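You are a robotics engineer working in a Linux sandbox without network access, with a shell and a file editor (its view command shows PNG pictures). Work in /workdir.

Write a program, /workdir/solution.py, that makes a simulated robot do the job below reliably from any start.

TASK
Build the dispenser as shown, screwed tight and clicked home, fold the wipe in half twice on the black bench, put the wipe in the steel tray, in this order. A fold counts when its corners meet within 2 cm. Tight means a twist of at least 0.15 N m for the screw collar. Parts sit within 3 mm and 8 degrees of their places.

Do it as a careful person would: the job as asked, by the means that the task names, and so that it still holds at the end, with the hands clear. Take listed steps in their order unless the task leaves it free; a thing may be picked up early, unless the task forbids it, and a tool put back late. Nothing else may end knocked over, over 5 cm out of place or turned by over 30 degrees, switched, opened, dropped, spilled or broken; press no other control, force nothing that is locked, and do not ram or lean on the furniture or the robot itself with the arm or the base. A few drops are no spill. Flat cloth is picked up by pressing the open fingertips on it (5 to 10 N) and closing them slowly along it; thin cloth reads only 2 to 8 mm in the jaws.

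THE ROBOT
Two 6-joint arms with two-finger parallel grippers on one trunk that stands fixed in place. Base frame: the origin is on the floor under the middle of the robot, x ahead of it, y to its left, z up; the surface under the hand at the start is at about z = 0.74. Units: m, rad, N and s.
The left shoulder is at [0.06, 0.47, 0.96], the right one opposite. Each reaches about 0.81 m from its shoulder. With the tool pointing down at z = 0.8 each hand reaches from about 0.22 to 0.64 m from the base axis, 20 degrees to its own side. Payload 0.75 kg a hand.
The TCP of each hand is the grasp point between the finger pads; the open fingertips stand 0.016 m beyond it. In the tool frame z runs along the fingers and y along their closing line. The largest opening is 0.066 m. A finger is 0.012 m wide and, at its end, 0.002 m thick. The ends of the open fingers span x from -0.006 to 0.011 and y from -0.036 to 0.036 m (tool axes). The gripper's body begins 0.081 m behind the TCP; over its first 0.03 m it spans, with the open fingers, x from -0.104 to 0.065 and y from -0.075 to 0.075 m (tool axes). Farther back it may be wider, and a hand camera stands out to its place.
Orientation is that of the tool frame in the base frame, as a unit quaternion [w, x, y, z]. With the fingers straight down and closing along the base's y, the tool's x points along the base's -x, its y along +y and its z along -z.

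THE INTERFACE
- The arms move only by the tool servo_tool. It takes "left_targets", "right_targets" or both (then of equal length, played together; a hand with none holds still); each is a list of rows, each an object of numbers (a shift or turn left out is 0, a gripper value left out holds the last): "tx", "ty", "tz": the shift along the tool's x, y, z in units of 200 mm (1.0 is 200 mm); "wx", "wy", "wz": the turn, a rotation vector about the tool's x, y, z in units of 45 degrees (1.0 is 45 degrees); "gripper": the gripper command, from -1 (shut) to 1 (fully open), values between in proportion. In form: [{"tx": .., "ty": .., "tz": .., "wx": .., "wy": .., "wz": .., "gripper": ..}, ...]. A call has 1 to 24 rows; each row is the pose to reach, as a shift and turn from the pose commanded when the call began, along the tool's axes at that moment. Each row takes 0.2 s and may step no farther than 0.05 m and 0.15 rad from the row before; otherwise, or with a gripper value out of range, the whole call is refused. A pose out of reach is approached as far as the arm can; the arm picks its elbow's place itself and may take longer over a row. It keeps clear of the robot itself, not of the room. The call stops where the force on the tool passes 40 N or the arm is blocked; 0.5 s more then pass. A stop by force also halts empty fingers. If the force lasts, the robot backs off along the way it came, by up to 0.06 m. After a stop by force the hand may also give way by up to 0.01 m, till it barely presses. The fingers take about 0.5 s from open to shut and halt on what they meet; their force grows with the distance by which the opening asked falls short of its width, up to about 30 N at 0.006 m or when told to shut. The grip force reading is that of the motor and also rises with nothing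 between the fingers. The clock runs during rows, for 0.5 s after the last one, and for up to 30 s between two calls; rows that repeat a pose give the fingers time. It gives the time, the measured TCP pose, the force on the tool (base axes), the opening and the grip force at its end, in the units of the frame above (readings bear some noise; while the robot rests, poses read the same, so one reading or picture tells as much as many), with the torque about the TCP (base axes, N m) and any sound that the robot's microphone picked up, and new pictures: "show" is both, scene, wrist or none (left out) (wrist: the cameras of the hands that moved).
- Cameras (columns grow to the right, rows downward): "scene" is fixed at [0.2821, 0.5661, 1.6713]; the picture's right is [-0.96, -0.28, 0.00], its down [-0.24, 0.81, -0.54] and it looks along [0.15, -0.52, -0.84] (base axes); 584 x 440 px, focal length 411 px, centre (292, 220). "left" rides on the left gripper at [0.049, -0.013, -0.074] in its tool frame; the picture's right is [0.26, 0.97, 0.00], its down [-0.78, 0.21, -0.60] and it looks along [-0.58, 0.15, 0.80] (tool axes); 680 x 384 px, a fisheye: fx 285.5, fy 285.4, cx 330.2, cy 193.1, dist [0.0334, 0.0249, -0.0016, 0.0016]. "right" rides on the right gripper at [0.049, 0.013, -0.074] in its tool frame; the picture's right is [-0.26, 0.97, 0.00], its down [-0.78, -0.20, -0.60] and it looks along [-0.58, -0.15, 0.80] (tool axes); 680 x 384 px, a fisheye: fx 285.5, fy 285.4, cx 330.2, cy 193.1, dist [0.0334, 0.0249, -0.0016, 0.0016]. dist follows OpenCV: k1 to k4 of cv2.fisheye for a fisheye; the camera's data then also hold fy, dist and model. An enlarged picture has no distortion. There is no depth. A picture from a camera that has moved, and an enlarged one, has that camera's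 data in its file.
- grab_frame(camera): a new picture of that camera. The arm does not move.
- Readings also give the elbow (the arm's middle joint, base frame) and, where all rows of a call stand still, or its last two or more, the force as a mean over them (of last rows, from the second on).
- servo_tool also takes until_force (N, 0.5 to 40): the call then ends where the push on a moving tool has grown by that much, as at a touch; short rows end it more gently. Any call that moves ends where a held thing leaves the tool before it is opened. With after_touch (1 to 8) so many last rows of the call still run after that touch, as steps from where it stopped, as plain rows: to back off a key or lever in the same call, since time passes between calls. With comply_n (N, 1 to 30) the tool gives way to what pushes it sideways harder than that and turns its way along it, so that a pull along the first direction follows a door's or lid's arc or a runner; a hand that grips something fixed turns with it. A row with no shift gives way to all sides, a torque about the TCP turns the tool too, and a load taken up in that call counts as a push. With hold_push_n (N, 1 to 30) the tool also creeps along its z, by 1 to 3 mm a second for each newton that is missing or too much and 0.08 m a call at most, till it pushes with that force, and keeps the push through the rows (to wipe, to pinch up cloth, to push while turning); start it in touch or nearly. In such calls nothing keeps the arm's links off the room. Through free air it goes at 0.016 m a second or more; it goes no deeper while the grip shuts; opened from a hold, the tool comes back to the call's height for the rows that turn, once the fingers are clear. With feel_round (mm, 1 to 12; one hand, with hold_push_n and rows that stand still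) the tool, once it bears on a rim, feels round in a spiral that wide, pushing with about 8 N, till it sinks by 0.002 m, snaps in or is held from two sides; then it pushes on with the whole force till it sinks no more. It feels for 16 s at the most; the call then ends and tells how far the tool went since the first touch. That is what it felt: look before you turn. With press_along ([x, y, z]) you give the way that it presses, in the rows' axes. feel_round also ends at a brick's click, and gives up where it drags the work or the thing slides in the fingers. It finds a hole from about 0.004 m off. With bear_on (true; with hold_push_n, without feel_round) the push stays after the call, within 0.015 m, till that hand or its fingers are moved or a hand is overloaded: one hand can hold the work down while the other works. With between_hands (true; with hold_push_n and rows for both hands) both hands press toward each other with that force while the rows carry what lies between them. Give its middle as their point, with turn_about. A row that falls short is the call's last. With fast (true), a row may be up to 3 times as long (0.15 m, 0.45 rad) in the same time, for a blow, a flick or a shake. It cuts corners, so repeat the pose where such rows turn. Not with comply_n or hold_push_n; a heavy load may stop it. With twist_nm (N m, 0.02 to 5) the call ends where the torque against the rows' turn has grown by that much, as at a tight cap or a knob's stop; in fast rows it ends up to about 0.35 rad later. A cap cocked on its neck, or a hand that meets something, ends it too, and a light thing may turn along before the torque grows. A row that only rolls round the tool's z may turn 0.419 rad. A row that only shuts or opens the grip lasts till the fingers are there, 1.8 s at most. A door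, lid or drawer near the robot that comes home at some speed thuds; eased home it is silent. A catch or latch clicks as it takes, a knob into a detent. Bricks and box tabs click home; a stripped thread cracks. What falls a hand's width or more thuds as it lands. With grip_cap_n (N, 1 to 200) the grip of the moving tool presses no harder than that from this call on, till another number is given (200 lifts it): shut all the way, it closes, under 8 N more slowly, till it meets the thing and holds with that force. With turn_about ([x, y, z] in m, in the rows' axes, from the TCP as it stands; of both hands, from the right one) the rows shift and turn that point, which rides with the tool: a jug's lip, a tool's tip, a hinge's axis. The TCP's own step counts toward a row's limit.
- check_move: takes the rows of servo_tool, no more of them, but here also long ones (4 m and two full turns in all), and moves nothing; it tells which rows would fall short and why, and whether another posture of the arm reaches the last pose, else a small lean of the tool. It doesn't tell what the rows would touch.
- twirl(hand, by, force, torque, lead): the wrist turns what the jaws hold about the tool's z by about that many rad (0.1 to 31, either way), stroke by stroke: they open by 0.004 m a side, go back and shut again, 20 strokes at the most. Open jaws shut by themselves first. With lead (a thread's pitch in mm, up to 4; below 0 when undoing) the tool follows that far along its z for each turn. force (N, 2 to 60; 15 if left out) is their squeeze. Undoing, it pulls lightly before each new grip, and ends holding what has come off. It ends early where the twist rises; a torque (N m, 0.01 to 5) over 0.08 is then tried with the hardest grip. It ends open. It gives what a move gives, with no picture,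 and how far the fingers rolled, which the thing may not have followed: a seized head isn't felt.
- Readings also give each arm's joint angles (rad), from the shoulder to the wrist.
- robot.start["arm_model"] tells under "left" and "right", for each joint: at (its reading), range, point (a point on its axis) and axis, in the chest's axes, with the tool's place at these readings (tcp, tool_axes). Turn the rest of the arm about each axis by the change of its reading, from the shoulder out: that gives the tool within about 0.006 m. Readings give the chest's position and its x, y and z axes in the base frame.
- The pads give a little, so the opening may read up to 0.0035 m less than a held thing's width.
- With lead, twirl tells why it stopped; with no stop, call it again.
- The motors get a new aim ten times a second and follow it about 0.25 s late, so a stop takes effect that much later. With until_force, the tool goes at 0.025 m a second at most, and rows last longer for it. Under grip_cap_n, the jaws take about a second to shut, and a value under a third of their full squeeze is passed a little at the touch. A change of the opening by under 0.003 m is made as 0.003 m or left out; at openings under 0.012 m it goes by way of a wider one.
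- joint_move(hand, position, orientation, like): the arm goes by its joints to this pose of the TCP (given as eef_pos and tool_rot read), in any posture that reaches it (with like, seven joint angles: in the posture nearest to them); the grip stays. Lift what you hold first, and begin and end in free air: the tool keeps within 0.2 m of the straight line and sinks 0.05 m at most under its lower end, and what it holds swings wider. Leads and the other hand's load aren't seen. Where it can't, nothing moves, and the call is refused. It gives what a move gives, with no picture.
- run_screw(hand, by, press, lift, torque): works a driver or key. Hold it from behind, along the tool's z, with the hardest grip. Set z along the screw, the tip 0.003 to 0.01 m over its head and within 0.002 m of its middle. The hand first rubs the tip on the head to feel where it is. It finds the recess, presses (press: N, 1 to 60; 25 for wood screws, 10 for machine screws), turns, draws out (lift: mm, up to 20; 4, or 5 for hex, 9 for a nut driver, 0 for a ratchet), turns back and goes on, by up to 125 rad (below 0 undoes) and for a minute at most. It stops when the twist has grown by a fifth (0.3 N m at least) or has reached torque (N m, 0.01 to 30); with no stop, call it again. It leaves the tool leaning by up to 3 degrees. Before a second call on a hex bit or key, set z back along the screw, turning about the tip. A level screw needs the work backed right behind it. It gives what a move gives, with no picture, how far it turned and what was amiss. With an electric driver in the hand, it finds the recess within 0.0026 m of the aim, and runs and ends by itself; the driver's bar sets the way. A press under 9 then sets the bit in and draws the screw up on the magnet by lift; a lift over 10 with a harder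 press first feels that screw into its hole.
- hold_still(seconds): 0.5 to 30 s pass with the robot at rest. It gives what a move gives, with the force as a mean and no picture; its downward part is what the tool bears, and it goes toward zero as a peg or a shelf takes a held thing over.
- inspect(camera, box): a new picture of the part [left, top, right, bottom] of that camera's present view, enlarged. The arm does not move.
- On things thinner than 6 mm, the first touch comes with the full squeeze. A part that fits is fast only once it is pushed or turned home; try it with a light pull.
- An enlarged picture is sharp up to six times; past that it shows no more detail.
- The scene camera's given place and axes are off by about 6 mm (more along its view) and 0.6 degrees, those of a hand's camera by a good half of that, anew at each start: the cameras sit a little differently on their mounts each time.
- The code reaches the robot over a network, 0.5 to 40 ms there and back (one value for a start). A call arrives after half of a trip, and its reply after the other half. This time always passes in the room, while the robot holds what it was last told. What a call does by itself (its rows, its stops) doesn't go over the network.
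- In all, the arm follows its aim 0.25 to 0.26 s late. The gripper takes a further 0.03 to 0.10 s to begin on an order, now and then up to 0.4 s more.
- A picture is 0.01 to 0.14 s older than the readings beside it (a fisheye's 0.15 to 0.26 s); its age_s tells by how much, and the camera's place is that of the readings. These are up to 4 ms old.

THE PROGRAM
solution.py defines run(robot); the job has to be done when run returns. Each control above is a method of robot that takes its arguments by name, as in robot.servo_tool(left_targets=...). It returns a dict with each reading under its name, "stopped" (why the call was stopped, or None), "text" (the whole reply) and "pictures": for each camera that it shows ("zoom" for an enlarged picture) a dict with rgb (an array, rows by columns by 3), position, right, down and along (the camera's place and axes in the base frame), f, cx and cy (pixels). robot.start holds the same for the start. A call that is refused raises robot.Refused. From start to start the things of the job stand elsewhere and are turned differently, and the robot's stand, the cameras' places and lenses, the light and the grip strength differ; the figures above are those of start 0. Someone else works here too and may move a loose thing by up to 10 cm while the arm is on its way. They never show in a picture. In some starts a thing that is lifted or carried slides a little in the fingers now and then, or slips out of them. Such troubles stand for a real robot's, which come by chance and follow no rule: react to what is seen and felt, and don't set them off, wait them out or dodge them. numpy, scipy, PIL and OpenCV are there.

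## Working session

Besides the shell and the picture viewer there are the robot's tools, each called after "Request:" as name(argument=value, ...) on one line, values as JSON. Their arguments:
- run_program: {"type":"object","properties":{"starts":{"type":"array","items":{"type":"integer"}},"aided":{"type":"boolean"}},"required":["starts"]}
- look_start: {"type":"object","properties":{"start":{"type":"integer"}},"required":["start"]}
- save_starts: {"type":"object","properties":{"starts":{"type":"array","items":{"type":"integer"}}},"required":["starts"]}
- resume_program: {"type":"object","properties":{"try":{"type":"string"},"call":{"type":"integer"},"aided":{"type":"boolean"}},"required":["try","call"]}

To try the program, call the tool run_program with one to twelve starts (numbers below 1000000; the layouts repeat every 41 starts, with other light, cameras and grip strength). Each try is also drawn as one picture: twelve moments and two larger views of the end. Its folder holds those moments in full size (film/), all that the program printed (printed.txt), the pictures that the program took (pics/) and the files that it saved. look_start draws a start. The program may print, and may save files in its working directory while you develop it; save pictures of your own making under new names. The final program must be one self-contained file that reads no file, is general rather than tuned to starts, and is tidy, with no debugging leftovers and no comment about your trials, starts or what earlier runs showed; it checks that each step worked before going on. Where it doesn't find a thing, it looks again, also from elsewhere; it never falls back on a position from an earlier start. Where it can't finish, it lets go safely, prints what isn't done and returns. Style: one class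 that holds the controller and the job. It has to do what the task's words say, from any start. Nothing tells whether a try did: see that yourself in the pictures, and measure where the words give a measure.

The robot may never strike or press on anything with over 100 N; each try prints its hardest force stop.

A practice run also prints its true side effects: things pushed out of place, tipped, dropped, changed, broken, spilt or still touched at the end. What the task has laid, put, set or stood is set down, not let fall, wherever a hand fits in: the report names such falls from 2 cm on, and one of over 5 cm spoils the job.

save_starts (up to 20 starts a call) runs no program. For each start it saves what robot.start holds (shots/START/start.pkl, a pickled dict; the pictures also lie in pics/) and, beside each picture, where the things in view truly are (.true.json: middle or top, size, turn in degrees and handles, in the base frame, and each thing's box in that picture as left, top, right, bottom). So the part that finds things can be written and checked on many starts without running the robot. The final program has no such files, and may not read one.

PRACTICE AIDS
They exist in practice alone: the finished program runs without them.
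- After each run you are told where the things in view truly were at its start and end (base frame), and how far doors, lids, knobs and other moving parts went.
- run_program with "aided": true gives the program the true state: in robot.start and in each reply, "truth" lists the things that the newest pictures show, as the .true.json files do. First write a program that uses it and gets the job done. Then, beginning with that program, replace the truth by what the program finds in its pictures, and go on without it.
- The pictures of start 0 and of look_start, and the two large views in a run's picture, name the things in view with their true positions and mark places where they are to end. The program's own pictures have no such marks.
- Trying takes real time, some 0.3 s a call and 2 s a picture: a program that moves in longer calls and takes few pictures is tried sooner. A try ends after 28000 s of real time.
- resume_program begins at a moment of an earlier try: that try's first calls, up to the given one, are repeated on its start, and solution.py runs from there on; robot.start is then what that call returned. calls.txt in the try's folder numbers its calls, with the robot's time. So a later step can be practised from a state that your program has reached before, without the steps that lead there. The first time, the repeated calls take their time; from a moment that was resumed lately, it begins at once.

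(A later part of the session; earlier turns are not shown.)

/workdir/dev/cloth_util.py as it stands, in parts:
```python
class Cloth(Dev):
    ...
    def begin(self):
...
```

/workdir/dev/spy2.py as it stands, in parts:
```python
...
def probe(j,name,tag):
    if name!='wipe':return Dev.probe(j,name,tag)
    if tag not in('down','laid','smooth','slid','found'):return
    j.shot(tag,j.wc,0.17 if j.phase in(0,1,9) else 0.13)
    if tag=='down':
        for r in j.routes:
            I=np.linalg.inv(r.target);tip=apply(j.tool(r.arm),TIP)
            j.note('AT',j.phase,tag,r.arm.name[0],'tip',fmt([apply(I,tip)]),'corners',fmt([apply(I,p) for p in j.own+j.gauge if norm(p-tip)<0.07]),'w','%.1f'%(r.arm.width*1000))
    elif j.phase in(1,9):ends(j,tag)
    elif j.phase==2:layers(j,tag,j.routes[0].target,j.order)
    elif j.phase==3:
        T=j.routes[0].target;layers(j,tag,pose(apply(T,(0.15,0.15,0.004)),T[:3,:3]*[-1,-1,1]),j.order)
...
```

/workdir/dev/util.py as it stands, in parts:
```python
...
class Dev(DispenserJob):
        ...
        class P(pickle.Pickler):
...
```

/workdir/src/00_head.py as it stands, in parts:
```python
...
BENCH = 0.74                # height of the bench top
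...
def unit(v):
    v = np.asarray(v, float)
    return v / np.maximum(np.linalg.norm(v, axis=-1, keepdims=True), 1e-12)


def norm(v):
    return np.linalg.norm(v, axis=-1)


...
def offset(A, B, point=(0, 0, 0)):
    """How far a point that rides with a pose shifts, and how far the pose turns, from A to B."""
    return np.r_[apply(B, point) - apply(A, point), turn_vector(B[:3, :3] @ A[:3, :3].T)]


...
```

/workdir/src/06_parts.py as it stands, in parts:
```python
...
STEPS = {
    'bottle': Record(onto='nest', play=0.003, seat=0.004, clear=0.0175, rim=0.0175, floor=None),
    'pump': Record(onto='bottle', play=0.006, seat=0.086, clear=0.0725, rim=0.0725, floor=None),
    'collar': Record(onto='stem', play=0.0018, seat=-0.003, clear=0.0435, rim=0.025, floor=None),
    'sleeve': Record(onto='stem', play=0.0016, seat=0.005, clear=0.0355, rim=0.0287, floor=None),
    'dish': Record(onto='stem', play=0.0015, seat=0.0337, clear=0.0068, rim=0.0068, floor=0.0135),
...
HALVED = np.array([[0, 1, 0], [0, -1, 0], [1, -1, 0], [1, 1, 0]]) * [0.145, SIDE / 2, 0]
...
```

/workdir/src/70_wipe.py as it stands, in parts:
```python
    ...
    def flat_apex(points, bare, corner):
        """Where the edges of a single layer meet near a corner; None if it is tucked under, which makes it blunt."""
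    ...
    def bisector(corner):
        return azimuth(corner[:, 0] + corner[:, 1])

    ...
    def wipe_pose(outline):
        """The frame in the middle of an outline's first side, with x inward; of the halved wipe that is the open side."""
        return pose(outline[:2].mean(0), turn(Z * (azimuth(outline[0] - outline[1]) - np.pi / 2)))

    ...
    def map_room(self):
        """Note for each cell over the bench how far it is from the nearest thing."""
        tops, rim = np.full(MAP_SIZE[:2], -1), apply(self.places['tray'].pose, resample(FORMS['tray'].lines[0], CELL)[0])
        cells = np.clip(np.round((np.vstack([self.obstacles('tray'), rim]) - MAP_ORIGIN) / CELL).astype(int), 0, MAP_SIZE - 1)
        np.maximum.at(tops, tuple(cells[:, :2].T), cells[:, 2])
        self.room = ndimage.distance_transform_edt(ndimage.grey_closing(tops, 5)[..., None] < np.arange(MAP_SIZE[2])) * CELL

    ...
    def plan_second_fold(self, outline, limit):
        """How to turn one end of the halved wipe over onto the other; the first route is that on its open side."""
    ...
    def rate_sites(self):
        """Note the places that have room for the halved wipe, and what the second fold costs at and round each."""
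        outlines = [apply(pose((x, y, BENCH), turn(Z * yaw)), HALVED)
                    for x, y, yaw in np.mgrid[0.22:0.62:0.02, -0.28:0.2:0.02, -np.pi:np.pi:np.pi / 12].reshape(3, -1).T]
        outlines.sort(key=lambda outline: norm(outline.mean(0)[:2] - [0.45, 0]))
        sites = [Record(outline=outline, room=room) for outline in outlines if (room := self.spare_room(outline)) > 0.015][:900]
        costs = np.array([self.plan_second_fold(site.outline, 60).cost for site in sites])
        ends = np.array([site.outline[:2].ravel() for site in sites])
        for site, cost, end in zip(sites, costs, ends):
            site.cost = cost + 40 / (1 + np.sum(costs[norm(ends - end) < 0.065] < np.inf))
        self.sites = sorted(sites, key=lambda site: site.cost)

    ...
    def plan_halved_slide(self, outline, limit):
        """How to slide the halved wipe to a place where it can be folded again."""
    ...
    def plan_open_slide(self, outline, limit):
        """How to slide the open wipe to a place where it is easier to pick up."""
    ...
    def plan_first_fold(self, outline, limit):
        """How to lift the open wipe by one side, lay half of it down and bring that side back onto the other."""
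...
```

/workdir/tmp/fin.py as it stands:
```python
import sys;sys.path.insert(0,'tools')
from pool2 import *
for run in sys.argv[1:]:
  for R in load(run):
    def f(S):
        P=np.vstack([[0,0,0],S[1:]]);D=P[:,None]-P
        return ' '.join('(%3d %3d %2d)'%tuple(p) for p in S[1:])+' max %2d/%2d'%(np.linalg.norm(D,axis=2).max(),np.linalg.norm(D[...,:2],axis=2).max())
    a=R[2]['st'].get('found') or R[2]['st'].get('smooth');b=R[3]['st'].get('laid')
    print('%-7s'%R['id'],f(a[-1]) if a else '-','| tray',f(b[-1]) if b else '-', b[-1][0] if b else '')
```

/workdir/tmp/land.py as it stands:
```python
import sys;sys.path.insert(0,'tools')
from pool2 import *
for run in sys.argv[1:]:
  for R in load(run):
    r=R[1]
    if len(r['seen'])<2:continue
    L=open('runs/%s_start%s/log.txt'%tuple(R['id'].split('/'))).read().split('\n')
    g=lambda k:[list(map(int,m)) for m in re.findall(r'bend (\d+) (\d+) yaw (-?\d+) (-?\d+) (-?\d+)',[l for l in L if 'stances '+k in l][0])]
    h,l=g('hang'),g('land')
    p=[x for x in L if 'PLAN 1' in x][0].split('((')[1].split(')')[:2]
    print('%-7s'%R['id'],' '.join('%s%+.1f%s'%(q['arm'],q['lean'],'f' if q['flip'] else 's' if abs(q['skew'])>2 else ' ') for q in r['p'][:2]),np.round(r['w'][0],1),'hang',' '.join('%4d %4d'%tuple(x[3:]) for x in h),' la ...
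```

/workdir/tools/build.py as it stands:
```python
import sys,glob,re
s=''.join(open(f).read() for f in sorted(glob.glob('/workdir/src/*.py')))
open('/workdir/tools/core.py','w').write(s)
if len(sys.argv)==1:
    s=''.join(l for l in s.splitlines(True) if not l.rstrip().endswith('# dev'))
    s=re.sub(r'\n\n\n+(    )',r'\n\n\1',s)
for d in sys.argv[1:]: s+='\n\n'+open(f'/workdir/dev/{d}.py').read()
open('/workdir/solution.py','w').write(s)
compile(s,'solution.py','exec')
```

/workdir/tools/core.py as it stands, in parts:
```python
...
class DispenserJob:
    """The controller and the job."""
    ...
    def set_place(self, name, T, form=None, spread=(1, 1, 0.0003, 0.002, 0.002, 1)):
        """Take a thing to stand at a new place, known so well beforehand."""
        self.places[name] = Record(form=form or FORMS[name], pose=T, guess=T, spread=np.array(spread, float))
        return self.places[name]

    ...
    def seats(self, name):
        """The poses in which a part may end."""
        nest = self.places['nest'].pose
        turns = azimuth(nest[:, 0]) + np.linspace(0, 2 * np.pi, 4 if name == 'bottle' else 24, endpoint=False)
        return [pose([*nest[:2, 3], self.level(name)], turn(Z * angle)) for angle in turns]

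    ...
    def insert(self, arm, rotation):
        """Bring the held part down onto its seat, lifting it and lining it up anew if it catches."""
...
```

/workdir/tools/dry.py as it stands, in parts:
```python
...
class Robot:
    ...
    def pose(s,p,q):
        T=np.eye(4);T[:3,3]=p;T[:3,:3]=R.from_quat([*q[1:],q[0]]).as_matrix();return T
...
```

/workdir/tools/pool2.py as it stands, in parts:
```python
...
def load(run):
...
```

```bash
cd /workdir && sed -i 's/self.plan_second_fold(site.outline, 60)/self.plan_second_fold(site.outline, 70)/' src/70_wipe.py && cat > dev/plan3.py <<'EOF'
def built(j):
    for n in STEPS:
        j.places.pop(n);j.set_place('stem' if n=='pump' else n,j.seats(n)[0])
def main(j,robot):
    j.begin();built(j);j.map_room();t=time.time();j.rate_sites();t1=time.time();p=j.plan_first_fold(j.wipe,100);t2=time.time()
    f=lambda P:(P[:,:2]*1000).round().astype(int).tolist()
    g=lambda p:' '.join('%s%s%.1f'%(r.arm.name[0],'oi'[int(np.cos(r.yaw-j.bisector(r.source))<0)],r.cost) for r in p.routes)
    s=j.plan_open_slide(j.wipe,min(100,p.cost))
    out=[j.layout,'%.0f+%.0f+%.0fs'%(t1-t,t2-t1,time.time()-t2),len(j.sites),sum(s.cost<np.inf for s in j.sites),'%.0f'%j.sites[0].cost,'W',f(j.wipe.mean(0)[None]),'N',f(j.places['nest'].pose[None,:3,3])]
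    if s.cost<p.cost:
        out+=['%.1f'%p.cost,'OPEN',s.routes[0].arm.name,f(s.result[:1]-j.wipe[:1])];p=j.plan_first_fold(s.result,100)
    if p.cost<np.inf:
        out+=['%.1f'%p.cost,g(p),'turn %.0f'%np.degrees(p.routes[0].turn),f(p.result[:2])]
        q=j.plan_second_fold(p.result,100);s=j.plan_halved_slide(p.result,min(100,q.cost))
        if s.cost<q.cost:
            d=offset(j.wipe_pose(p.result),j.wipe_pose(s.result),HALVED.mean(0))
            out+=['SLIDE',s.routes[0].arm.name,(d[:2]*1000).round(),round(np.degrees(d[5])),f(s.result[:2])];q=j.plan_second_fold(s.result,100)
        r=q.routes[0];out+=[g(q),'headon %.2f'%(unit((r.target[:3,3]-r.arm.shoulder)*(X+Y))@r.target[:3,0])**2,f(q.result[:1])]
    print(*out)
EOF
python tools/build.py cache util cloth_util plan3 && time (echo 0 1 2 3 4 5 7 8 9 10 11 12 13 14 15 16 18 19 | tr ' ' '\n' | OMP_NUM_THREADS=1 xargs -P2 -n1 python tools/dry.py | sed 's/, / /g'); ls shots | tr '\n' ' '
```

```text
1 46+2+1s 900 258 22 W [[434 -47]] N [[470 239]] 28.3 lo3.0 ro1.1 turn -58 [[571 156] [309 4]] lo9.2 ro8.6 headon 0.08 [[454 88]]
0 47+3+0s 900 249 22 W [[453 -31]] N [[466 248]] 28.6 lo2.2 ro0.8 turn -43 [[527 147] [313 -67]] lo8.4 ro10.8 headon 0.00 [[432 52]]
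3 38+2+0s 760 193 23 W [[485 -18]] N [[469 244]] 28.7 lo2.0 ro0.8 turn -46 [[527 147] [313 -67]] lo8.6 ro10.8 headon 0.00 [[432 52]]
2 51+2+1s 900 287 23 W [[497 -27]] N [[518 242]] 31.9 lo3.3 ro0.8 turn -53 [[567 147] [353 -67]] lo8.4 ro12.8 headon 0.00 [[472 52]]
4 42+1+1s 900 168 21 W [[445 -23]] N [[419 241]] 25.1 lo2.8 ro1.0 turn -62 [[571 156] [309 4]] lo7.6 ro8.1 headon 0.08 [[454 88]]
5 55+0+0s 900 225 23 W [[509 14]] N [[465 293]] 26.4 lo1.5 ro0.9 turn -44 [[527 187] [313 -27]] lo7.2 ro11.7 headon 0.00 [[432 92]]
7 54+1+0s 900 301 22 W [[433 -4]] N [[477 245]] 28.3 lo2.0 ro0.8 turn -48 [[527 147] [313 -67]] lo8.2 ro10.9 headon 0.00 [[432 52]]
9 47+1+0s 821 205 23 W [[443 42]] N [[467 297]] 26.4 lo1.6 ro0.9 turn -40 [[527 187] [313 -27]] lo7.1 ro11.7 headon 0.00 [[432 92]]
8 47+32+2s 900 184 20 W [[379 23]] N [[415 292]] 49.2 OPEN left [[35 35]] 25.7 lo3.3 ro0.9 turn -66 [[571 136] [309 -16]] lo6.9 ro7.7 headon 0.06 [[454 68]]
10 40+1+0s 900 169 21 W [[458 14]] N [[417 297]] 26.2 lo1.3 ro0.8 turn -44 [[507 187] [293 -27]] lo7.8 ro10.3 headon 0.00 [[412 92]]
12 31+37+1s 900 73 24 W [[366 18]] N [[410 297]] 46.1 OPEN left [[50 0]] 27.1 lo1.5 ro0.8 turn -51 [[507 187] [293 -27]] lo7.8 ro10.4 headon 0.00 [[412 92]]
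11 16+28+115s 900 47 28 W [[468 -101]] N [[423 145]] 55.5 lo3.7 ro0.8 turn -59 [[511 56] [249 -96]] SLIDE right [ 43. -27.] -15 [[586 -1] [294 -79]] lo12.2 ro6.7 headon 0.15 [[456 -36]]
13 10+15+38s 470 46 26 W [[516 -128]] N [[562 142]] 64.1 lo3.2 ri4.7 turn 72 [[374 -141] [666 -219]] ro6.8 lo17.1 headon 0.48 [[536 -184]]
14 30+17+9s 900 151 23 W [[506 -120]] N [[463 151]] 40.1 lo3.8 ro1.0 turn -42 [[587 167] [373 -47]] li12.7 ro12.4 headon 0.00 [[492 72]]
15 46+2+0s 900 206 23 W [[458 -46]] N [[459 250]] 28.3 lo3.4 ro1.2 turn -64 [[591 176] [329 24]] lo8.2 ro9.0 headon 0.10 [[474 108]]
16 55+2+1s 900 263 22 W [[481 -27]] N [[468 241]] 27.9 lo3.0 ro1.0 turn -60 [[571 156] [309 4]] lo9.1 ro8.2 headon 0.08 [[454 88]]
18 52+0+1s 900 188 20 W [[454 7]] N [[414 296]] 25.3 lo3.1 ro0.9 turn -61 [[571 136] [309 -16]] lo6.9 ro7.9 headon 0.06 [[454 68]]
19 47+2+0s 786 240 24 W [[523 -53]] N [[518 246]] 30.8 lo3.2 ro0.8 turn -46 [[567 147] [353 -67]] lo8.4 ro12.2 headon 0.00 [[472 52]]
0 1 10 11 12 13 14 15 16 17 18 19 2 3 4 5 6 7 8 9 
real	9m37.870s
user	18m0.523s
sys	0m2.530s
```

```bash
cd /workdir && cat tmp/dr.sh; cat tools/build.py | head -20; (bash tmp/dr.sh 19 12 2>&1 | tail -8) & sleep 3; cd /workdir; python - <<'EOF'
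import sys,pickle;sys.path.insert(0,'tools');from core import *
E=[]
for L in pickle.load(open('tmp/looks.pkl','rb')):
    a=DispenserJob.flat_apex(L['points'],L['bare'],L['C'])
    if a is None:print(L['id'][1:],L['arm'][0],L['i'],end='; ');continue
    low=L['own'][L['own'][:,2]<BENCH+0.015];E.append((a-low[norm(low-a).argmin()])[:2])
print();print(len(E),np.abs(E).max(0),np.std(E,0))
EOF
wait; grep -E "PLAN|Trace|Error" tmp/dry/12/log.txt | cut -c1-150
```

```text
export OMP_NUM_THREADS=1 OPENBLAS_NUM_THREADS=1
echo $@ | tr ' ' '\n' | xargs -P2 -I{} python tools/dry.py {} 2>&1 | tail -8
for s in $@; do echo "== $s"; grep -E "PLAN|stance|smooth [lr]|Error|Mishap|MISHAP|slide" tmp/dry/$s/log.txt| cut -d' ' -f3- | cut -c1-200; done
import sys,glob,re
s=''.join(open(f).read() for f in sorted(glob.glob('/workdir/src/*.py')))
open('/workdir/tools/core.py','w').write(s)
if len(sys.argv)==1:
    s=''.join(l for l in s.splitlines(True) if not l.rstrip().endswith('# dev'))
    s=re.sub(r'\n\n\n+(    )',r'\n\n\1',s)
for d in sys.argv[1:]: s+='\n\n'+open(f'/workdir/dev/{d}.py').read()
open('/workdir/solution.py','w').write(s)
compile(s,'solution.py','exec')
36/8 l 0; 36/8 l 2; 36/8 l 4; 36/8 l 6; 36/8 l 8; 36/11 r 1; 36/11 r 3; 36/14 l 0; 36/14 l 2; 36/47 r 1; 37/49 l 0; 37/49 l 2; 37/50 l 0; 37/50 l 2; 37/53 r 1; 37/53 r 3; 37/53 r 5; 37/57 l 0; 38/8 r 3; 38/8 r 5; 38/8 r 7; 38/9 l 0; 38/9 l 2; 38/14 l 0; 38/14 l 4; 38/14 l 6; 38/14 l 8; 
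154 [0.00840524 0.02394104] [0.00141582 0.00246716]
19 51+2+1s 786 240 24 W [[523, -53]] N [[518, 246]] 30.8 lo3.2 ro0.8 turn -46 [[567, 147], [353, -67]] lo8.4 ro12.2 headon 0.00 [[472, 52]]
12 37+42+1s 900 73 24 W [[366, 18]] N [[410, 297]] 46.1 OPEN left [[50, 0]] 27.1 lo1.5 ro0.8 turn -51 [[507, 187], [293, -27]] lo7.8 ro10.4 headon 0.00 [[412, 92]]
== 19
== 12
```

```bash
cd /workdir && python tools/build.py cache util cloth_util spy2 cloth19 && bash tmp/dr.sh 12 2>&1 | grep -v stances | cut -c1-140 | tail -24; python tools/build.py util cloth_util spy2 full1
```

```text
Done: look over the bench.
Done: build the dispenser.
, line 2321, in ends
    for ids,o in((j.order[:2],j.order[3]),(j.order[:1:-1],j.order[0])):
                  ^^^^^^^
AttributeError: 'Cloth' object has no attribute 'order'. Did you mean: 'corner'?

== 12
PLAN 9 35.7 l0.4 l0.5 l0.7 ((286 -148 0) (588 -120 0) (554 181 0) (252 153 0))
slide left [ -1.4   9.4 -73.5  26.9   7.7  -9.2] [100. 200. 200.]
slide left [ -3.2  12.1 -90.9  38.9   7.9 -19.3] [100. 200. 200.]
File "/workdir/solution.py", line 2107, in slide
object has no attribute 'order'. Did you mean: 'corner'?
```

```bash
cd /workdir && sed -i "s/elif j.phase in(1,9):ends(j,tag)/elif j.phase in(1,9) and hasattr(j,'order'):ends(j,tag)/" dev/spy2.py && python tools/build.py cache util cloth_util spy2 cloth19 && bash tmp/dr.sh 12 2>&1 | grep -v "stance" | cut -c1-140 | tail -14; python tools/build.py util cloth_util spy2 full1
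```

```text
Not done: put the wipe in the tray, because the wipe is not in the tray.
== 12
PLAN 9 35.7 l0.4 l0.5 l0.7 ((286 -148 0) (588 -120 0) (554 181 0) (252 153 0))
slide left [ -1.4   9.4 -73.5  26.9   7.7  -9.2] [100. 200. 200.]
slide left [ -3.2  12.1 -90.9  38.9   7.9 -19.3] [100. 200. 200.]
PLAN 1 27.1 l1.5 r0.8 ((511 186 0) (296 -29 0) (399 -131 0) (613 83 0))
PLAN 2 20.8 l7.8 r10.4 ((415 90 0) (518 -12 0) (411 -119 0) (308 -17 0))
smooth left 0.4873 [ 106.1 -106.1   -0. ]
PLAN 3 2.0 r0.6 
MISHAP the wipe is not in the tray
PLAN 3 2.0 r0.6 
MISHAP the wipe is not in the tray
PLAN 3 2.0 r0.6 
MISHAP the wipe is not in the tray
```

Request:
run_program(starts=[88,93,95,96,90,94,91,84,97,83,99,86], aided=true)

```text
start 88: the program ran to its end; ended at 1175 s after 729 calls; force stops 0; side effects: none; picture: runs/039_start88/film.png
truly, at the start (base frame, m): dispenser bottle middle [0.417, 0.241, 0.783], turned 115.0 degrees; dispenser pump middle [0.494, 0.151, 0.753], turned -109.0 degrees; travel lock sleeve middle [0.506, 0.009, 0.752], turned 94.0 degrees; screw collar middle [0.525, 0.301, 0.747], turned -146.0 degrees; pump dish middle [0.373, 0.335, 0.75], turned -58.0 degrees; dust cover middle [0.564, 0.165, 0.747], turned -92.0 degrees; wipe middle [0.559, -0.193, 0.74], its own corners [[0.406, -0.032, 0.741], [0.399, -0.334, 0.741], [0.703, -0.347, 0.741], [0.71, -0.045, 0.741]], 100% lying open; black bench top [0.652, -0.15, 0.74], turned -90.0 degrees; tray top [0.51, -0.485, 0.744], turned -90.0 degrees; pump stand middle [0.635, 0.24, 0.779], turned -90.0 degrees; steel tray middle [0.51, -0.485, 0.751], turned -90.0 degrees
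truly, at the end (base frame, m): dispenser bottle middle [0.515, 0.094, 0.787], turned 90.0 degrees; dispenser pump middle [0.514, 0.094, 0.814], turned -10.0 degrees; travel lock sleeve middle [0.514, 0.095, 0.848], turned 111.0 degrees; screw collar middle [0.515, 0.094, 0.828], turned 163.0 degrees; pump dish middle [0.514, 0.094, 0.874], turned -137.0 degrees; dust cover middle [0.514, 0.094, 0.885], turned -18.0 degrees; wipe middle [0.507, -0.491, 0.749], its own corners [[0.567, -0.412, 0.752], [0.558, -0.417, 0.757], [0.558, -0.409, 0.761], [0.565, -0.402, 0.745]], 27% lying open; black bench top [0.652, -0.15, 0.74], turned -90.0 degrees; tray top [0.51, -0.485, 0.744], turned -90.0 degrees; steel tray middle [0.51, -0.485, 0.751], turned -90.0 degrees; pump stand middle [0.635, 0.24, 0.779], turned -90.0 degrees
Done: look over the bench.
Done: build the dispenser.
Done: fold the wipe twice.
Done: put the wipe in the tray.

start 93: the program ran to its end; ended at 1064 s after 629 calls; force stops 1, the hardest at 40 N; side effects: none; picture: runs/039_start93/film.png
truly, at the start (base frame, m): dispenser bottle middle [0.411, 0.273, 0.783], turned 89.0 degrees; dispenser pump middle [0.558, 0.361, 0.752], turned -143.0 degrees; travel lock sleeve middle [0.418, 0.402, 0.752], turned 121.0 degrees; screw collar middle [0.262, 0.328, 0.747], turned 177.0 degrees; pump dish middle [0.326, 0.084, 0.75], turned 161.0 degrees; dust cover middle [0.329, 0.224, 0.747], turned -159.0 degrees; wipe middle [0.466, -0.102, 0.74], its own corners [[0.312, 0.058, 0.741], [0.307, -0.245, 0.741], [0.611, -0.255, 0.741], [0.615, 0.047, 0.741]], 100% lying open; black bench top [0.552, -0.1, 0.74], turned -90.0 degrees; tray top [0.41, -0.435, 0.744],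 turned -90.0 degrees; pump stand middle [0.535, 0.29, 0.779], turned -90.0 degrees; steel tray middle [0.41, -0.435, 0.751], turned -90.0 degrees
truly, at the end (base frame, m): dispenser bottle middle [0.415, 0.144, 0.787], turned 90.0 degrees; dispenser pump middle [0.415, 0.144, 0.814], turned 81.0 degrees; travel lock sleeve middle [0.415, 0.143, 0.848], turned 87.0 degrees; screw collar middle [0.415, 0.144, 0.828], turned 152.0 degrees; pump dish middle [0.415, 0.144, 0.874], turned 166.0 degrees; dust cover middle [0.415, 0.144, 0.885], turned -163.0 degrees; wipe middle [0.401, -0.444, 0.751], its own corners [[0.45, -0.355, 0.747], [0.455, -0.36, 0.757], [0.447, -0.361, 0.757], [0.455, -0.359, 0.745]], 25% lying open; tray top [0.41, -0.435, 0.744], turned -90.0 degrees; steel tray middle [0.41, -0.435, 0.751], turned -90.0 degrees; pump stand middle [0.535, 0.29, 0.779], turned -90.0 degrees
Done: look over the bench.
Done: build the dispenser.
Done: fold the wipe twice.
Done: put the wipe in the tray.

start 95: the program ran to its end; ended at 1034 s after 614 calls; force stops 0; side effects: none; picture: runs/039_start95/film.png
truly, at the start (base frame, m): dispenser bottle middle [0.567, 0.309, 0.783], turned 61.0 degrees; dispenser pump middle [0.657, 0.096, 0.752], turned 50.0 degrees; travel lock sleeve middle [0.425, 0.389, 0.752], turned 105.0 degrees; screw collar middle [0.656, 0.394, 0.747], turned 179.0 degrees; pump dish middle [0.446, 0.088, 0.75], turned -73.0 degrees; dust cover middle [0.434, 0.177, 0.747], turned -101.0 degrees; wipe middle [0.525, -0.128, 0.74], its own corners [[0.361, 0.021, 0.741], [0.376, -0.281, 0.741], [0.68, -0.271, 0.741], [0.664, 0.031, 0.741]], 100% lying open; black bench top [0.702, -0.1, 0.74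], turned -90.0 degrees; tray top [0.56, -0.435, 0.744], turned -90.0 degrees; steel tray middle [0.56, -0.435, 0.751], turned -90.0 degrees; pump stand middle [0.685, 0.29, 0.779], turned -90.0 degrees
truly, at the end (base frame, m): dispenser bottle middle [0.565, 0.145, 0.787], turned 90.0 degrees; travel lock sleeve middle [0.565, 0.145, 0.848], turned -180.0 degrees; screw collar middle [0.565, 0.145, 0.828], turned 154.0 degrees; dust cover middle [0.565, 0.145, 0.885], turned -151.0 degrees; wipe middle [0.536, -0.451, 0.756], its own corners [[0.563, -0.35, 0.752], [0.535, -0.379, 0.746], [0.522, -0.366, 0.745], [0.548, -0.371, 0.745]], 19% lying open; black bench top [0.702, -0.1, 0.74], turned -90.0 degrees; tray top [0.56, -0.435, 0.744], turned -90.0 degrees; steel tray middle [0.56, -0.435, 0.751], turned -90.0 degrees; pump stand middle [0.685, 0.29, 0.779], turned -90.0 degrees
Done: look over the bench.
Done: build the dispenser.
Done: fold the wipe twice.
Done: put the wipe in the tray.

start 96: the program ran to its end; ended at 1371 s after 896 calls; force stops 0; side effects: none; picture: runs/039_start96/film.png
truly, at the start (base frame, m): dispenser bottle middle [0.306, 0.151, 0.783], turned 109.0 degrees; dispenser pump middle [0.588, 0.098, 0.752], turned -45.0 degrees; travel lock sleeve middle [0.456, 0.375, 0.752], turned 160.0 degrees; screw collar middle [0.578, 0.156, 0.747], turned 71.0 degrees; pump dish middle [0.403, 0.11, 0.75], turned -37.0 degrees; dust cover middle [0.628, 0.421, 0.747], turned -109.0 degrees; wipe middle [0.51, -0.129, 0.74], its own corners [[0.363, 0.037, 0.741], [0.345, -0.265, 0.741], [0.648, -0.289, 0.741], [0.666, 0.013, 0.741]], 100% lying open; black bench top [0.602, -0.1, 0.74], turned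 -90.0 degrees; pump stand middle [0.585, 0.29, 0.779], turned -90.0 degrees; steel tray middle [0.46, -0.435, 0.751], turned -90.0 degrees
truly, at the end (base frame, m): dispenser bottle middle [0.466, 0.144, 0.787], turned 90.0 degrees; screw collar middle [0.466, 0.144, 0.828], turned 57.0 degrees; pump dish middle [0.465, 0.144, 0.874], turned -9.0 degrees; dust cover middle [0.465, 0.144, 0.885], turned -119.0 degrees; wipe middle [0.457, -0.436, 0.75], its own corners [[0.505, -0.359, 0.75], [0.532, -0.351, 0.755], [0.529, -0.356, 0.755], [0.502, -0.366, 0.745]], 28% lying open; black bench top [0.602, -0.1, 0.74], turned -90.0 degrees; tray top [0.46, -0.435, 0.744], turned -90.0 degrees; steel tray middle [0.46, -0.435, 0.751], turned -90.0 degrees; pump stand middle [0.585, 0.29, 0.779], turned -90.0 degrees
Done: look over the bench.
Trying again: the pump has been moved.
Trying again: the collar does not get tight.
Trying again: the cover would not go on.
Done: build the dispenser.
Done: fold the wipe twice.
Done: put the wipe in the tray.

start 90: the program ran to its end; ended at 975 s after 561 calls; force stops 0; side effects: none; picture: runs/039_start90/film.png
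truly, at the start (base frame, m): dispenser bottle middle [0.318, 0.523, 0.783], turned 151.0 degrees; dispenser pump middle [0.603, 0.219, 0.752], turned 102.0 degrees; travel lock sleeve middle [0.605, 0.166, 0.752], turned 161.0 degrees; screw collar middle [0.308, 0.219, 0.747], turned 142.0 degrees; pump dish middle [0.623, 0.351, 0.75], turned -84.0 degrees; dust cover middle [0.41, 0.448, 0.747], turned 9.0 degrees; wipe middle [0.386, 0.023, 0.74], its own corners [[0.211, 0.16, 0.741], [0.248, -0.14, 0.741], [0.551, -0.109, 0.741], [0.513, 0.192, 0.741]], 100% lying open; black bench top [0.552, 0.05, 0.74], turned -90.0 degrees; tray top [0.41, -0.285, 0.744], turned -90.0 degrees; pump stand middle [0.535, 0.44, 0.779], turned -90.0 degrees; steel tray middle [0.41, -0.285, 0.751], turned -90.0 degrees
truly, at the end (base frame, m): dispenser bottle middle [0.414, 0.296, 0.787], turned 90.0 degrees; travel lock sleeve middle [0.414, 0.296, 0.848], turned 109.0 degrees; screw collar middle [0.414, 0.296, 0.828], turned 159.0 degrees; dust cover middle [0.414, 0.296, 0.885], turned -23.0 degrees; wipe middle [0.406, -0.293, 0.749], its own corners [[0.475, -0.213, 0.749], [0.476, -0.22, 0.755], [0.471, -0.23, 0.754], [0.47, -0.213, 0.745]], 26% lying open; tray top [0.41, -0.285, 0.744], turned -90.0 degrees; pump stand middle [0.535, 0.44, 0.779], turned -90.0 degrees; steel tray middle [0.41, -0.285, 0.751], turned -90.0 degrees
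Done: look over the bench.
Done: build the dispenser.
Done: fold the wipe twice.
Done: put the wipe in the tray.

start 94: the program ran to its end; ended at 1125 s after 696 calls; force stops 0; side effects: none; picture: runs/039_start94/film.png
truly, at the start (base frame, m): dispenser bottle middle [0.494, 0.25, 0.783], turned -178.0 degrees; dispenser pump middle [0.303, 0.32, 0.752], turned 6.0 degrees; travel lock sleeve middle [0.71, 0.487, 0.752], turned -83.0 degrees; screw collar middle [0.389, 0.546, 0.747], turned -62.0 degrees; pump dish middle [0.483, 0.534, 0.75], turned -106.0 degrees; dust cover middle [0.358, 0.46, 0.747], turned 134.0 degrees; wipe middle [0.375, 0.014, 0.74], its own corners [[0.203, 0.154, 0.741], [0.235, -0.147, 0.741], [0.537, -0.12, 0.741], [0.505, 0.18, 0.741]], 100% lying open; black bench top [0.552, 0.05, 0.74], turned -90.0 degrees; tray top [0.41, -0.285, 0.744], turned -90.0 degrees; pump stand middle [0.535, 0.44, 0.779], turned -90.0 degrees; steel tray middle [0.41, -0.285, 0.751], turned -90.0 degrees
truly, at the end (base frame, m): dispenser bottle middle [0.416, 0.294, 0.787], turned -180.0 degrees; dispenser pump middle [0.416, 0.294, 0.814], turned -9.0 degrees; travel lock sleeve middle [0.416, 0.294, 0.848], turned -22.0 degrees; screw collar middle [0.416, 0.294, 0.828], turned -116.0 degrees; pump dish middle [0.416, 0.294, 0.874], turned -120.0 degrees; dust cover middle [0.416, 0.294, 0.885], turned 124.0 degrees; wipe middle [0.401, -0.288, 0.749], its own corners [[0.456, -0.206, 0.748], [0.448, -0.207, 0.758], [0.435, -0.189, 0.754], [0.451, -0.201, 0.745]], 28% lying open; tray top [0.41, -0.285, 0.744], turned -90.0 degrees; pump stand middle [0.535, 0.44, 0.779], turned -90.0 degrees; steel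 tray middle [0.41, -0.285, 0.751], turned -90.0 degrees
Done: look over the bench.
Done: build the dispenser.
Done: fold the wipe twice.
Done: put the wipe in the tray.

start 91: the program ran to its end; ended at 1002 s after 584 calls; force stops 0; side effects: none; picture: runs/039_start91/film.png
truly, at the start (base frame, m): dispenser bottle middle [0.397, 0.437, 0.783], turned 77.0 degrees; dispenser pump middle [0.647, 0.467, 0.752], turned 177.0 degrees; travel lock sleeve middle [0.374, 0.291, 0.752], turned 113.0 degrees; screw collar middle [0.312, 0.255, 0.747], turned -141.0 degrees; pump dish middle [0.508, 0.481, 0.75], turned 61.0 degrees; dust cover middle [0.586, 0.316, 0.747], turned 7.0 degrees; wipe middle [0.446, 0.039, 0.74], its own corners [[0.303, 0.209, 0.741], [0.277, -0.092, 0.741], [0.579, -0.124, 0.741], [0.606, 0.177, 0.741]], 100% lying open; black bench top [0.602, 0.05, 0.74], turned -90.0 degrees; tray top [0.46, -0.285, 0.744], turned -90.0 degrees; pump stand middle [0.585, 0.44, 0.779], turned -90.0 degrees; steel tray middle [0.46, -0.285, 0.751], turned -90.0 degrees
truly, at the end (base frame, m): dispenser bottle middle [0.465, 0.294, 0.787], turned 90.0 degrees; dispenser pump middle [0.465, 0.293, 0.814], turned 76.0 degrees; travel lock sleeve middle [0.465, 0.293, 0.848], turned 128.0 degrees; screw collar middle [0.465, 0.294, 0.828], turned -160.0 degrees; pump dish middle [0.465, 0.293, 0.874], turned 46.0 degrees; dust cover middle [0.465, 0.293, 0.885], turned 40.0 degrees; wipe middle [0.469, -0.289, 0.749], its own corners [[0.424, -0.193, 0.748], [0.435, -0.202, 0.755], [0.432, -0.205, 0.754], [0.424, -0.191, 0.746]], 26% lying open; black bench top [0.602, 0.05, 0.74], turned -90.0 degrees; tray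 top [0.46, -0.285, 0.744], turned -90.0 degrees; pump stand middle [0.585, 0.44, 0.779], turned -90.0 degrees; steel tray middle [0.46, -0.285, 0.751], turned -90.0 degrees
Done: look over the bench.
Trying again: the pump slipped out of the fingers.
Done: build the dispenser.
Done: fold the wipe twice.
Done: put the wipe in the tray.

start 84: the program ran to its end; ended at 1337 s after 917 calls; force stops 0; side effects: none; picture: runs/039_start84/film.png
truly, at the start (base frame, m): dispenser bottle middle [0.442, 0.377, 0.783], turned 32.0 degrees; dispenser pump middle [0.581, 0.506, 0.752], turned 17.0 degrees; travel lock sleeve middle [0.431, 0.303, 0.752], turned -151.0 degrees; screw collar middle [0.703, 0.188, 0.747], turned -161.0 degrees; pump dish middle [0.419, 0.2, 0.75], turned -87.0 degrees; dust cover middle [0.746, 0.503, 0.747], turned 3.0 degrees; wipe middle [0.5, -0.026, 0.74], its own corners [[0.323, 0.108, 0.741], [0.365, -0.191, 0.741], [0.667, -0.155, 0.741], [0.624, 0.145, 0.741]], 100% lying open; black bench top [0.652, 0.0, 0.74], turned -90.0 degrees; tray top [0.51, -0.335, 0.744], turned -90.0 degrees; steel tray middle [0.51, -0.335, 0.751], turned -90.0 degrees; pump stand middle [0.635, 0.39, 0.779], turned -90.0 degrees
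truly, at the end (base frame, m): dispenser bottle middle [0.515, 0.245, 0.787], turned 0.0 degrees; travel lock sleeve middle [0.516, 0.245, 0.848], turned -154.0 degrees; screw collar middle [0.515, 0.245, 0.828], turned 132.0 degrees; dust cover middle [0.516, 0.246, 0.885], turned -92.0 degrees; wipe middle [0.507, -0.35, 0.749], its own corners [[0.454, -0.261, 0.75], [0.454, -0.269, 0.752], [0.451, -0.272, 0.754], [0.453, -0.261, 0.747]], 26% lying open; black bench top [0.652, 0.0, 0.74], turned -90.0 degrees; tray top [0.51, -0.335, 0.744], turned -90.0 degrees; steel tray middle [0.51, -0.335, 0.751], turned -90.0 degrees; pump stand middle [0.635, 0.39, 0.779], turned -90.0 degrees
Done: look over the bench.
Trying again: the collar has been moved.
Trying again: the cover would not go on.
Done: build the dispenser.
Done: fold the wipe twice.
Done: put the wipe in the tray.

start 97: the program ran to its end; ended at 879 s after 521 calls; force stops 0; side effects: none; picture: runs/039_start97/film.png
truly, at the start (base frame, m): dispenser bottle middle [0.579, 0.497, 0.783], turned 72.0 degrees; dispenser pump middle [0.358, 0.175, 0.752], turned -93.0 degrees; travel lock sleeve middle [0.395, 0.313, 0.752], turned 155.0 degrees; screw collar middle [0.314, 0.348, 0.747], turned 137.0 degrees; pump dish middle [0.576, 0.187, 0.75], turned -76.0 degrees; dust cover middle [0.688, 0.386, 0.747], turned -114.0 degrees; wipe middle [0.466, -0.054, 0.74], its own corners [[0.3, 0.093, 0.741], [0.319, -0.209, 0.741], [0.622, -0.195, 0.741], [0.603, 0.107, 0.741]], 100% lying open; black bench top [0.602, 0.0, 0.74], turned -90.0 degrees; tray top [0.46, -0.335, 0.744], turned -90.0 degrees; steel tray middle [0.46, -0.335, 0.751], turned -90.0 degrees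; pump stand middle [0.585, 0.39, 0.779], turned -90.0 degrees
truly, at the end (base frame, m): dispenser bottle middle [0.465, 0.246, 0.787], turned 0.0 degrees; screw collar middle [0.465, 0.246, 0.828], turned 110.0 degrees; dust cover middle [0.465, 0.245, 0.885], turned -130.0 degrees; wipe middle [0.466, -0.352, 0.75], its own corners [[0.41, -0.273, 0.76], [0.43, -0.256, 0.748], [0.422, -0.263, 0.755], [0.42, -0.269, 0.746]], 26% lying open; black bench top [0.602, 0.0, 0.74], turned -90.0 degrees; tray top [0.46, -0.335, 0.744], turned -90.0 degrees; steel tray middle [0.46, -0.335, 0.751], turned -90.0 degrees; pump stand middle [0.585, 0.39, 0.779], turned -90.0 degrees
Done: look over the bench.
Done: build the dispenser.
Done: fold the wipe twice.
Done: put the wipe in the tray.

start 83: the program ran to its end; ended at 948 s after 562 calls; force stops 0; side effects: none; picture: runs/039_start83/film.png
truly, at the start (base frame, m): dispenser bottle middle [0.46, 0.356, 0.783], turned -137.0 degrees; dispenser pump middle [0.506, 0.121, 0.752], turned 75.0 degrees; travel lock sleeve middle [0.376, 0.367, 0.752], turned -98.0 degrees; screw collar middle [0.593, 0.171, 0.747], turned 10.0 degrees; pump dish middle [0.441, 0.437, 0.75], turned 75.0 degrees; dust cover middle [0.323, 0.267, 0.747], turned -163.0 degrees; wipe middle [0.436, -0.044, 0.74], its own corners [[0.286, 0.12, 0.741], [0.273, -0.183, 0.741], [0.577, -0.201, 0.741], [0.589, 0.101, 0.741]], 100% lying open; black bench top [0.602, 0.0, 0.74], turned -90.0 degrees; tray top [0.46, -0.335, 0.744], turned -90.0 degrees; pump stand middle [0.585, 0.39, 0.779], turned -90.0 degrees; dispenser leaflet middle [0.77, 0.227, 0.873], turned -81.0 degrees; steel tray middle [0.46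, -0.335, 0.751], turned -90.0 degrees
truly, at the end (base frame, m): dispenser bottle middle [0.465, 0.244, 0.787], turned 179.0 degrees; dispenser pump middle [0.465, 0.245, 0.814], turned -19.0 degrees; travel lock sleeve middle [0.465, 0.244, 0.848], turned -109.0 degrees; screw collar middle [0.465, 0.244, 0.828], turned 27.0 degrees; pump dish middle [0.465, 0.245, 0.874], turned 63.0 degrees; dust cover middle [0.465, 0.245, 0.885], turned 175.0 degrees; wipe middle [0.454, -0.334, 0.748], its own corners [[0.51, -0.248, 0.746], [0.522, -0.252, 0.757], [0.519, -0.26, 0.753], [0.507, -0.261, 0.745]], 26% lying open; black bench top [0.602, 0.0, 0.74], turned -90.0 degrees; tray top [0.46, -0.335, 0.744], turned -90.0 degrees; steel tray middle [0.46, -0.335, 0.751], turned -90.0 degrees; pump stand middle [0.585, 0.39, 0.779], turned -90.0 degrees
Done: look over the bench.
Trying again: the pump has been moved.
Trying again: the dish has been moved.
Done: build the dispenser.
Done: fold the wipe twice.
Done: put the wipe in the tray.

start 99: the program ran to its end; ended at 505 s after 277 calls; force stops 1, the hardest at 40 N; side effects: none; picture: runs/039_start99/film.png
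truly, at the start (base frame, m): dispenser bottle middle [0.375, 0.394, 0.783], turned 78.0 degrees; dispenser pump middle [0.514, 0.173, 0.752], turned -178.0 degrees; travel lock sleeve middle [0.494, 0.431, 0.752], turned 139.0 degrees; screw collar middle [0.513, 0.298, 0.747], turned 169.0 degrees; pump dish middle [0.375, 0.296, 0.75], turned -151.0 degrees; dust cover middle [0.66, 0.194, 0.747], turned -172.0 degrees; wipe middle [0.467, -0.095, 0.74], its own corners [[0.31, 0.062, 0.741], [0.31, -0.24, 0.741], [0.614, -0.246, 0.741], [0.614, 0.056, 0.741]], 100% lying open; black bench top [0.602, -0.05, 0.74], turned -90.0 degrees; tray top [0.46, -0.385, 0.744], turned -90.0 degrees; pump stand middle [0.585, 0.34, 0.779], turned -90.0 degrees
truly, at the end (base frame, m): dispenser bottle middle [0.465, 0.195, 0.787], turned 88.0 degrees; dispenser pump middle [0.466, 0.194, 0.814], turned 134.0 degrees; travel lock sleeve middle [0.494, 0.431, 0.752], turned 139.0 degrees; screw collar middle [0.465, 0.195, 0.828], turned 149.0 degrees; pump dish middle [0.375, 0.296, 0.75], turned -151.0 degrees; dust cover middle [0.66, 0.194, 0.747], turned -172.0 degrees; wipe middle [0.467, -0.095, 0.74], its own corners [[0.31, 0.062, 0.741], [0.31, -0.24, 0.741], [0.614, -0.246, 0.741], [0.614, 0.056, 0.741]], 100% lying open; black bench top [0.602, -0.05, 0.74], turned -90.0 degrees; steel tray middle [0.46, -0.385, 0.751], turned -90.0 degrees; pump stand middle [0.585, 0.34, 0.779], turned -90.0 degrees
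Done: look over the bench.
Trying again: the collar does not get tight.
Trying again: the collar was not between the fingers.
Not done: build the dispenser, fold the wipe twice, put the wipe in the tray, because the collar was not between the fingers.

start 86: the program ran to its end; ended at 1021 s after 650 calls; force stops 1, the hardest at 40 N; side effects: none; picture: runs/039_start86/film.png
truly, at the start (base frame, m): dispenser bottle middle [0.492, 0.53, 0.783], turned 21.0 degrees; dispenser pump middle [0.382, 0.297, 0.752], turned -46.0 degrees; travel lock sleeve middle [0.38, 0.53, 0.752], turned 78.0 degrees; screw collar middle [0.569, 0.282, 0.747], turned 9.0 degrees; pump dish middle [0.301, 0.178, 0.75], turned -119.0 degrees; dust cover middle [0.444, 0.419, 0.747], turned -100.0 degrees; wipe middle [0.448, -0.021, 0.74], its own corners [[0.285, 0.129, 0.741], [0.298, -0.173, 0.741], [0.601, -0.166, 0.741], [0.589, 0.137, 0.741]], 100% lying open; black bench top [0.552, 0.0, 0.74], turned -90.0 degrees; tray top [0.41, -0.335, 0.744], turned -90.0 degrees; pump stand middle [0.535, 0.39, 0.779], turned -90.0 degrees; steel tray middle [0.41, -0.335, 0.751], turned -90.0 degrees
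truly, at the end (base frame, m): dispenser bottle middle [0.416, 0.244, 0.787], turned 0.0 degrees; dispenser pump middle [0.416, 0.245, 0.814], turned 128.0 degrees; travel lock sleeve middle [0.416, 0.245, 0.848], turned 40.0 degrees; screw collar middle [0.416, 0.244, 0.828], turned -45.0 degrees; pump dish middle [0.416, 0.245, 0.874], turned -106.0 degrees; dust cover middle [0.416, 0.245, 0.885], turned -116.0 degrees; wipe middle [0.394, -0.359, 0.75], its own corners [[0.443, -0.269, 0.752], [0.439, -0.275, 0.764], [0.435, -0.28, 0.765], [0.443, -0.268, 0.745]], 25% lying open; black bench top [0.552, 0.0, 0.74], turned -90.0 degrees; tray top [0.41, -0.335, 0.744], turned -90.0 degrees; steel tray middle [0.41, -0.335, 0.751], turned -90.0 degrees; pump stand middle [0.535, 0.39, 0.779], turned -90.0 degrees
Done: look over the bench.
Trying again: the bottle has been moved.
Done: build the dispenser.
Done: fold the wipe twice.
Done: put the wipe in the tray.
```

```bash
cd /workdir; python tmp/fin.py 039; python tools/pool2.py 1 039; python tools/pool2.py 2 039; python tmp/land.py 039
```

```text
039/83  ( -7 -13  0) (-18  -7 10) (-12   1  6) max 21/19 | tray ( -5 -12  1) (-16  -6 12) (-12   1  8) max 20/17 [18. -3.  1.]
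039/84  ( -1  -1  2) (  3  -5  7) (  5  -7  7) max 11/ 8 | tray (  0   1  3) (  8   3  5) ( 11   1  7) max 13/11 [1. 1. 3.]
039/86  (  3  -5  2) (  8  -1 17) ( 12   3 16) max 20/12 | tray (  0   0  7) (  4   6 19) (  9  10 20) max 24/13 [28.  8.  1.]
039/88  (  2  -1  9) (  8  -8 13) (  5 -12 16) max 20/13 | tray (  0  10  7) ( 10  14 12) (  8   6 16) max 20/17 [ 0. -7.  1.]
039/90  ( 12   1  1) ( -7   0  7) ( -1   7  9) max 19/19 | tray ( -5   1  4) ( -4   8 10) (  2  17  9) max 19/17 [-3.  6.  1.]
039/91  (  3  -4  1) (  4  10 10) (  5   9  9) max 16/14 | tray (  2   0  2) (  9  13  9) ( 12  11  8) max 18/16 [-19.  19.   2.]
039/93  (  1 -10  1) ( -7  -7 12) ( -1  -9 12) max 15/10 | tray (  4  -5  2) (  0   1 12) (  8   1 12) max 14/ 8 [13.  0.  1.]
039/94  ( -3   3  0) (  0  -5 12) (  4 -27  7) max 31/30 | tray ( -4   6  3) (  4   6 13) ( 13 -14  9) max 26/26 [ 13. -12.   1.]
039/95  ( 16  -4  1) (-22  -2  0) (  4 -12  7) max 38/38 | tray ( 15 -10  1) (-10 -44  7) (  8 -24  0) max 45/45 [-8. 90.  1.]
039/96  ( -4  -9  6) (-32  -4 13) (-28   1 14) max 34/32 | tray ( -4  -6  5) (-32  -8 10) (-28  -4 10) max 34/32 [24. 10.  1.]
039/97  (  5 -12 11) (-16   0  0) (-10  -7  8) max 26/24 | tray (  6  -9 14) (-15   8  2) ( -6   1  9) max 29/27 [11. 22.  2.]
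039/99  - | tray - 
039/83  l  sk +0 ln-0.1 r  sk +0 ln-0.1 w [1.8 0.  1.6] n 2 [24. 14.] [ 23. -14.] -> [-11.  15.   3.] [-6. 11.  0.]
039/84  l  sk +0 ln-0.1 r  sk +0 ln-0.1 w [2.4 2.1] n 2 [12.  5.] [-6. -3.] -> [1. 2. 5.] [ 8. 10.  1.]
039/86  l  sk -0 ln-0.1 r  sk -0 ln-0.1 w [2.3 1.7] n 2 [-2. 14.] [  4. -13.] -> [3. 6. 1.] [10. 11.  1.]
039/88  l  sk +0 ln+0.5 r  sk -0 ln-0.1 w [1.4 1.8] n 2 [ 53. -34.] [ 5. 41.] -> [-6. 10.  8.] [12. 12.  2.]
039/90  l  sk -6 ln-0.2 r  sk -0 ln-0.2 w [1.9 1.5] n 2 [37. -7.] [16.  9.] -> [10.  2.  1.] [-4.  7.  0.]
039/91  l  sk -0 ln-0.1 r  sk +0 ln-0.1 w [1.8 2. ] n 2 [16. 12.] [  7. -11.] -> [1. 4. 4.] [11.  7.  1.]
039/93  l  sk -0 ln+0.0 r  sk -0 ln-0.1 w [1.5 1.5] n 2 [5. 8.] [-10.  -7.] -> [0. 4. 5.] [7. 2. 1.]
039/94  l  sk -6 ln-0.2 r  sk -0 ln-0.1 w [2.3 2.1] n 2 [16. 13.] [  5. -12.] -> [5. 2. 4.] [12. 18.  1.]
039/95  l  sk -0 ln+0.2 rf sk -0 ln+0.1 w [2.7 1.5] n 2 [  5. -10.] [-13.  13.] -> [11.  5. 19.] [ 8. 13.  1.]
039/96  l  sk +0 ln+0.1 r  sk +0 ln-0.1 w [2.  1.5] n 2 [-16.  26.] [ 13. -24.] -> [-7. 10. 14.] [4. 6. 4.]
039/97  l  sk +0 ln-0.1 r  sk -0 ln-0.1 w [2.4 2. ] n 2 [5. 3.] [-1. -1.] -> [-1. 14. 14.] [5. 2. 6.]
039/83  l  sk +0 ln+0.6 r  sk -0 ln+0.6 w [2.1 1.9] B-tip [-35. -27.] I-tip [-53. -34.] O-tip [-47. -26.] A [ -7. -13.]
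039/84  l  sk +0 ln+0.6 r  sk -0 ln+0.6 w [3.6 2.4] B-tip [-29. -20.] I-tip [-26. -25.] O-tip [-24. -27.] A [-1. -1.]
039/86  l  sk -0 ln+0.6 r  sk +0 ln+0.8 w [2.3 1.7] B-tip [-51. -24.] I-tip [-43. -25.] O-tip [-39. -21.] A [ 3. -5.]
039/88  l  sk -0 ln+0.8 r  sk +0 ln+0.8 w [2.1 1.5] B-tip [-43. -14.] I-tip [-35. -22.] O-tip [-38. -26.] A [ 2. -1.]
039/90  l  sk +0 ln+0.6 r  sk -0 ln+0.8 w [2.3 1.9] B-tip [-25. -30.] I-tip [-32. -30.] O-tip [-26. -23.] A [12.  1.]
039/91  l  sk +0 ln+0.6 r  sk -0 ln+0.6 w [2.  1.8] B-tip [-26. -25.] I-tip [-22. -15.] O-tip [-21. -16.] A [ 3. -4.]
039/93  l  sk +0 ln+0.5 r  sk -0 ln+0.8 w [3.  2.3] B-tip [-40. -13.] I-tip [-47. -20.] O-tip [-41. -23.] A [  1. -10.]
039/94  l  sk -0 ln+0.6 r  sk +0 ln+0.7 w [1.8 2.3] B-tip [-24.  -9.] I-tip [-24. -14.] O-tip [-20. -36.] A [-3.  3.]
039/95  r  sk +0 ln+0.7 lf sk -0 ln+0.6 w [0.  2.5 1.5 2.1] B-tip [-31. -20.] I-tip [-53. -22.] O-tip [-27. -32.] A [16. -4.]
039/96  l  sk -0 ln+0.6 r  sk +0 ln+0.8 w [2.7 2.2] B-tip [-26. -18.] I-tip [-58. -22.] O-tip [-54. -17.] A [-4. -9.]
039/97  l  sk +0 ln+0.6 r  sk -0 ln+0.6 w [2.8 2. ] B-tip [-22. -31.] I-tip [-38. -31.] O-tip [-32. -38.] A [  5. -12.]
039/83  l-0.1  r-0.1  [1.8 0. ] hang   59   17  -24   48  land  100    6    7   13  -> ( 24  14) ( 23 -14) 578 158  (316 7
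039/84  l-0.1  r-0.1  [2.4 2.1] hang   53   11  -11   32  land   95   11   11   11  -> ( 12   5) ( -6  -3) 565 150  (351 -64
039/86  l-0.1  r-0.1  [2.3 1.7] hang   46   10  -31   35  land   87   -1    7   13  -> ( -2  14) (  4 -13) 569 160  (306 9
039/88  l+0.5  r-0.1  [1.4 1.8] hang   30   54   -4   14  land   99   20   -4   14  -> ( 53 -34) (  5  41) 437 9  (358 -283
039/90  l-0.2s r-0.2  [1.9 1.5] hang   59   17  -39   23  land  100    6    7   13  -> ( 37  -7) ( 16   9) 573 140  (311 -12
039/91  l-0.1  r-0.1  [1.8 2. ] hang   32   11  -11   32  land   74   11   11   11  -> ( 16  12) (  7 -11) 526 188  (312 -27
039/93  l+0.0  r-0.1  [1.5 1.5] hang   76    5  -36   41  land  109   -2    4   14  -> (  5   8) (-10  -7) 560 100  (267 22
039/94  l-0.2s r-0.1  [2.3 2.1] hang   21   21  -11   32  land   64    0    0   21  -> ( 16  13) (  5 -12) 511 186  (297 -28
039/95  l+0.2  r+0.1f [2.7 1.5] hang  -71   81   84  -24  land   -7   33  102  -35  -> (  5 -10) (-13  13) 379 -137  (671 -216
039/96  l+0.1  r-0.1  [2.  1.5] hang   53   11    0   42  land  106   21   11   11  -> (-16  26) ( 13 -24) 586 161  (372 -53
039/97  l-0.1  r-0.1  [2.4 2. ] hang   32   11    0   21  land   85   21    0   21  -> (  5   3) ( -1  -1) 531 142  (317 -72
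```

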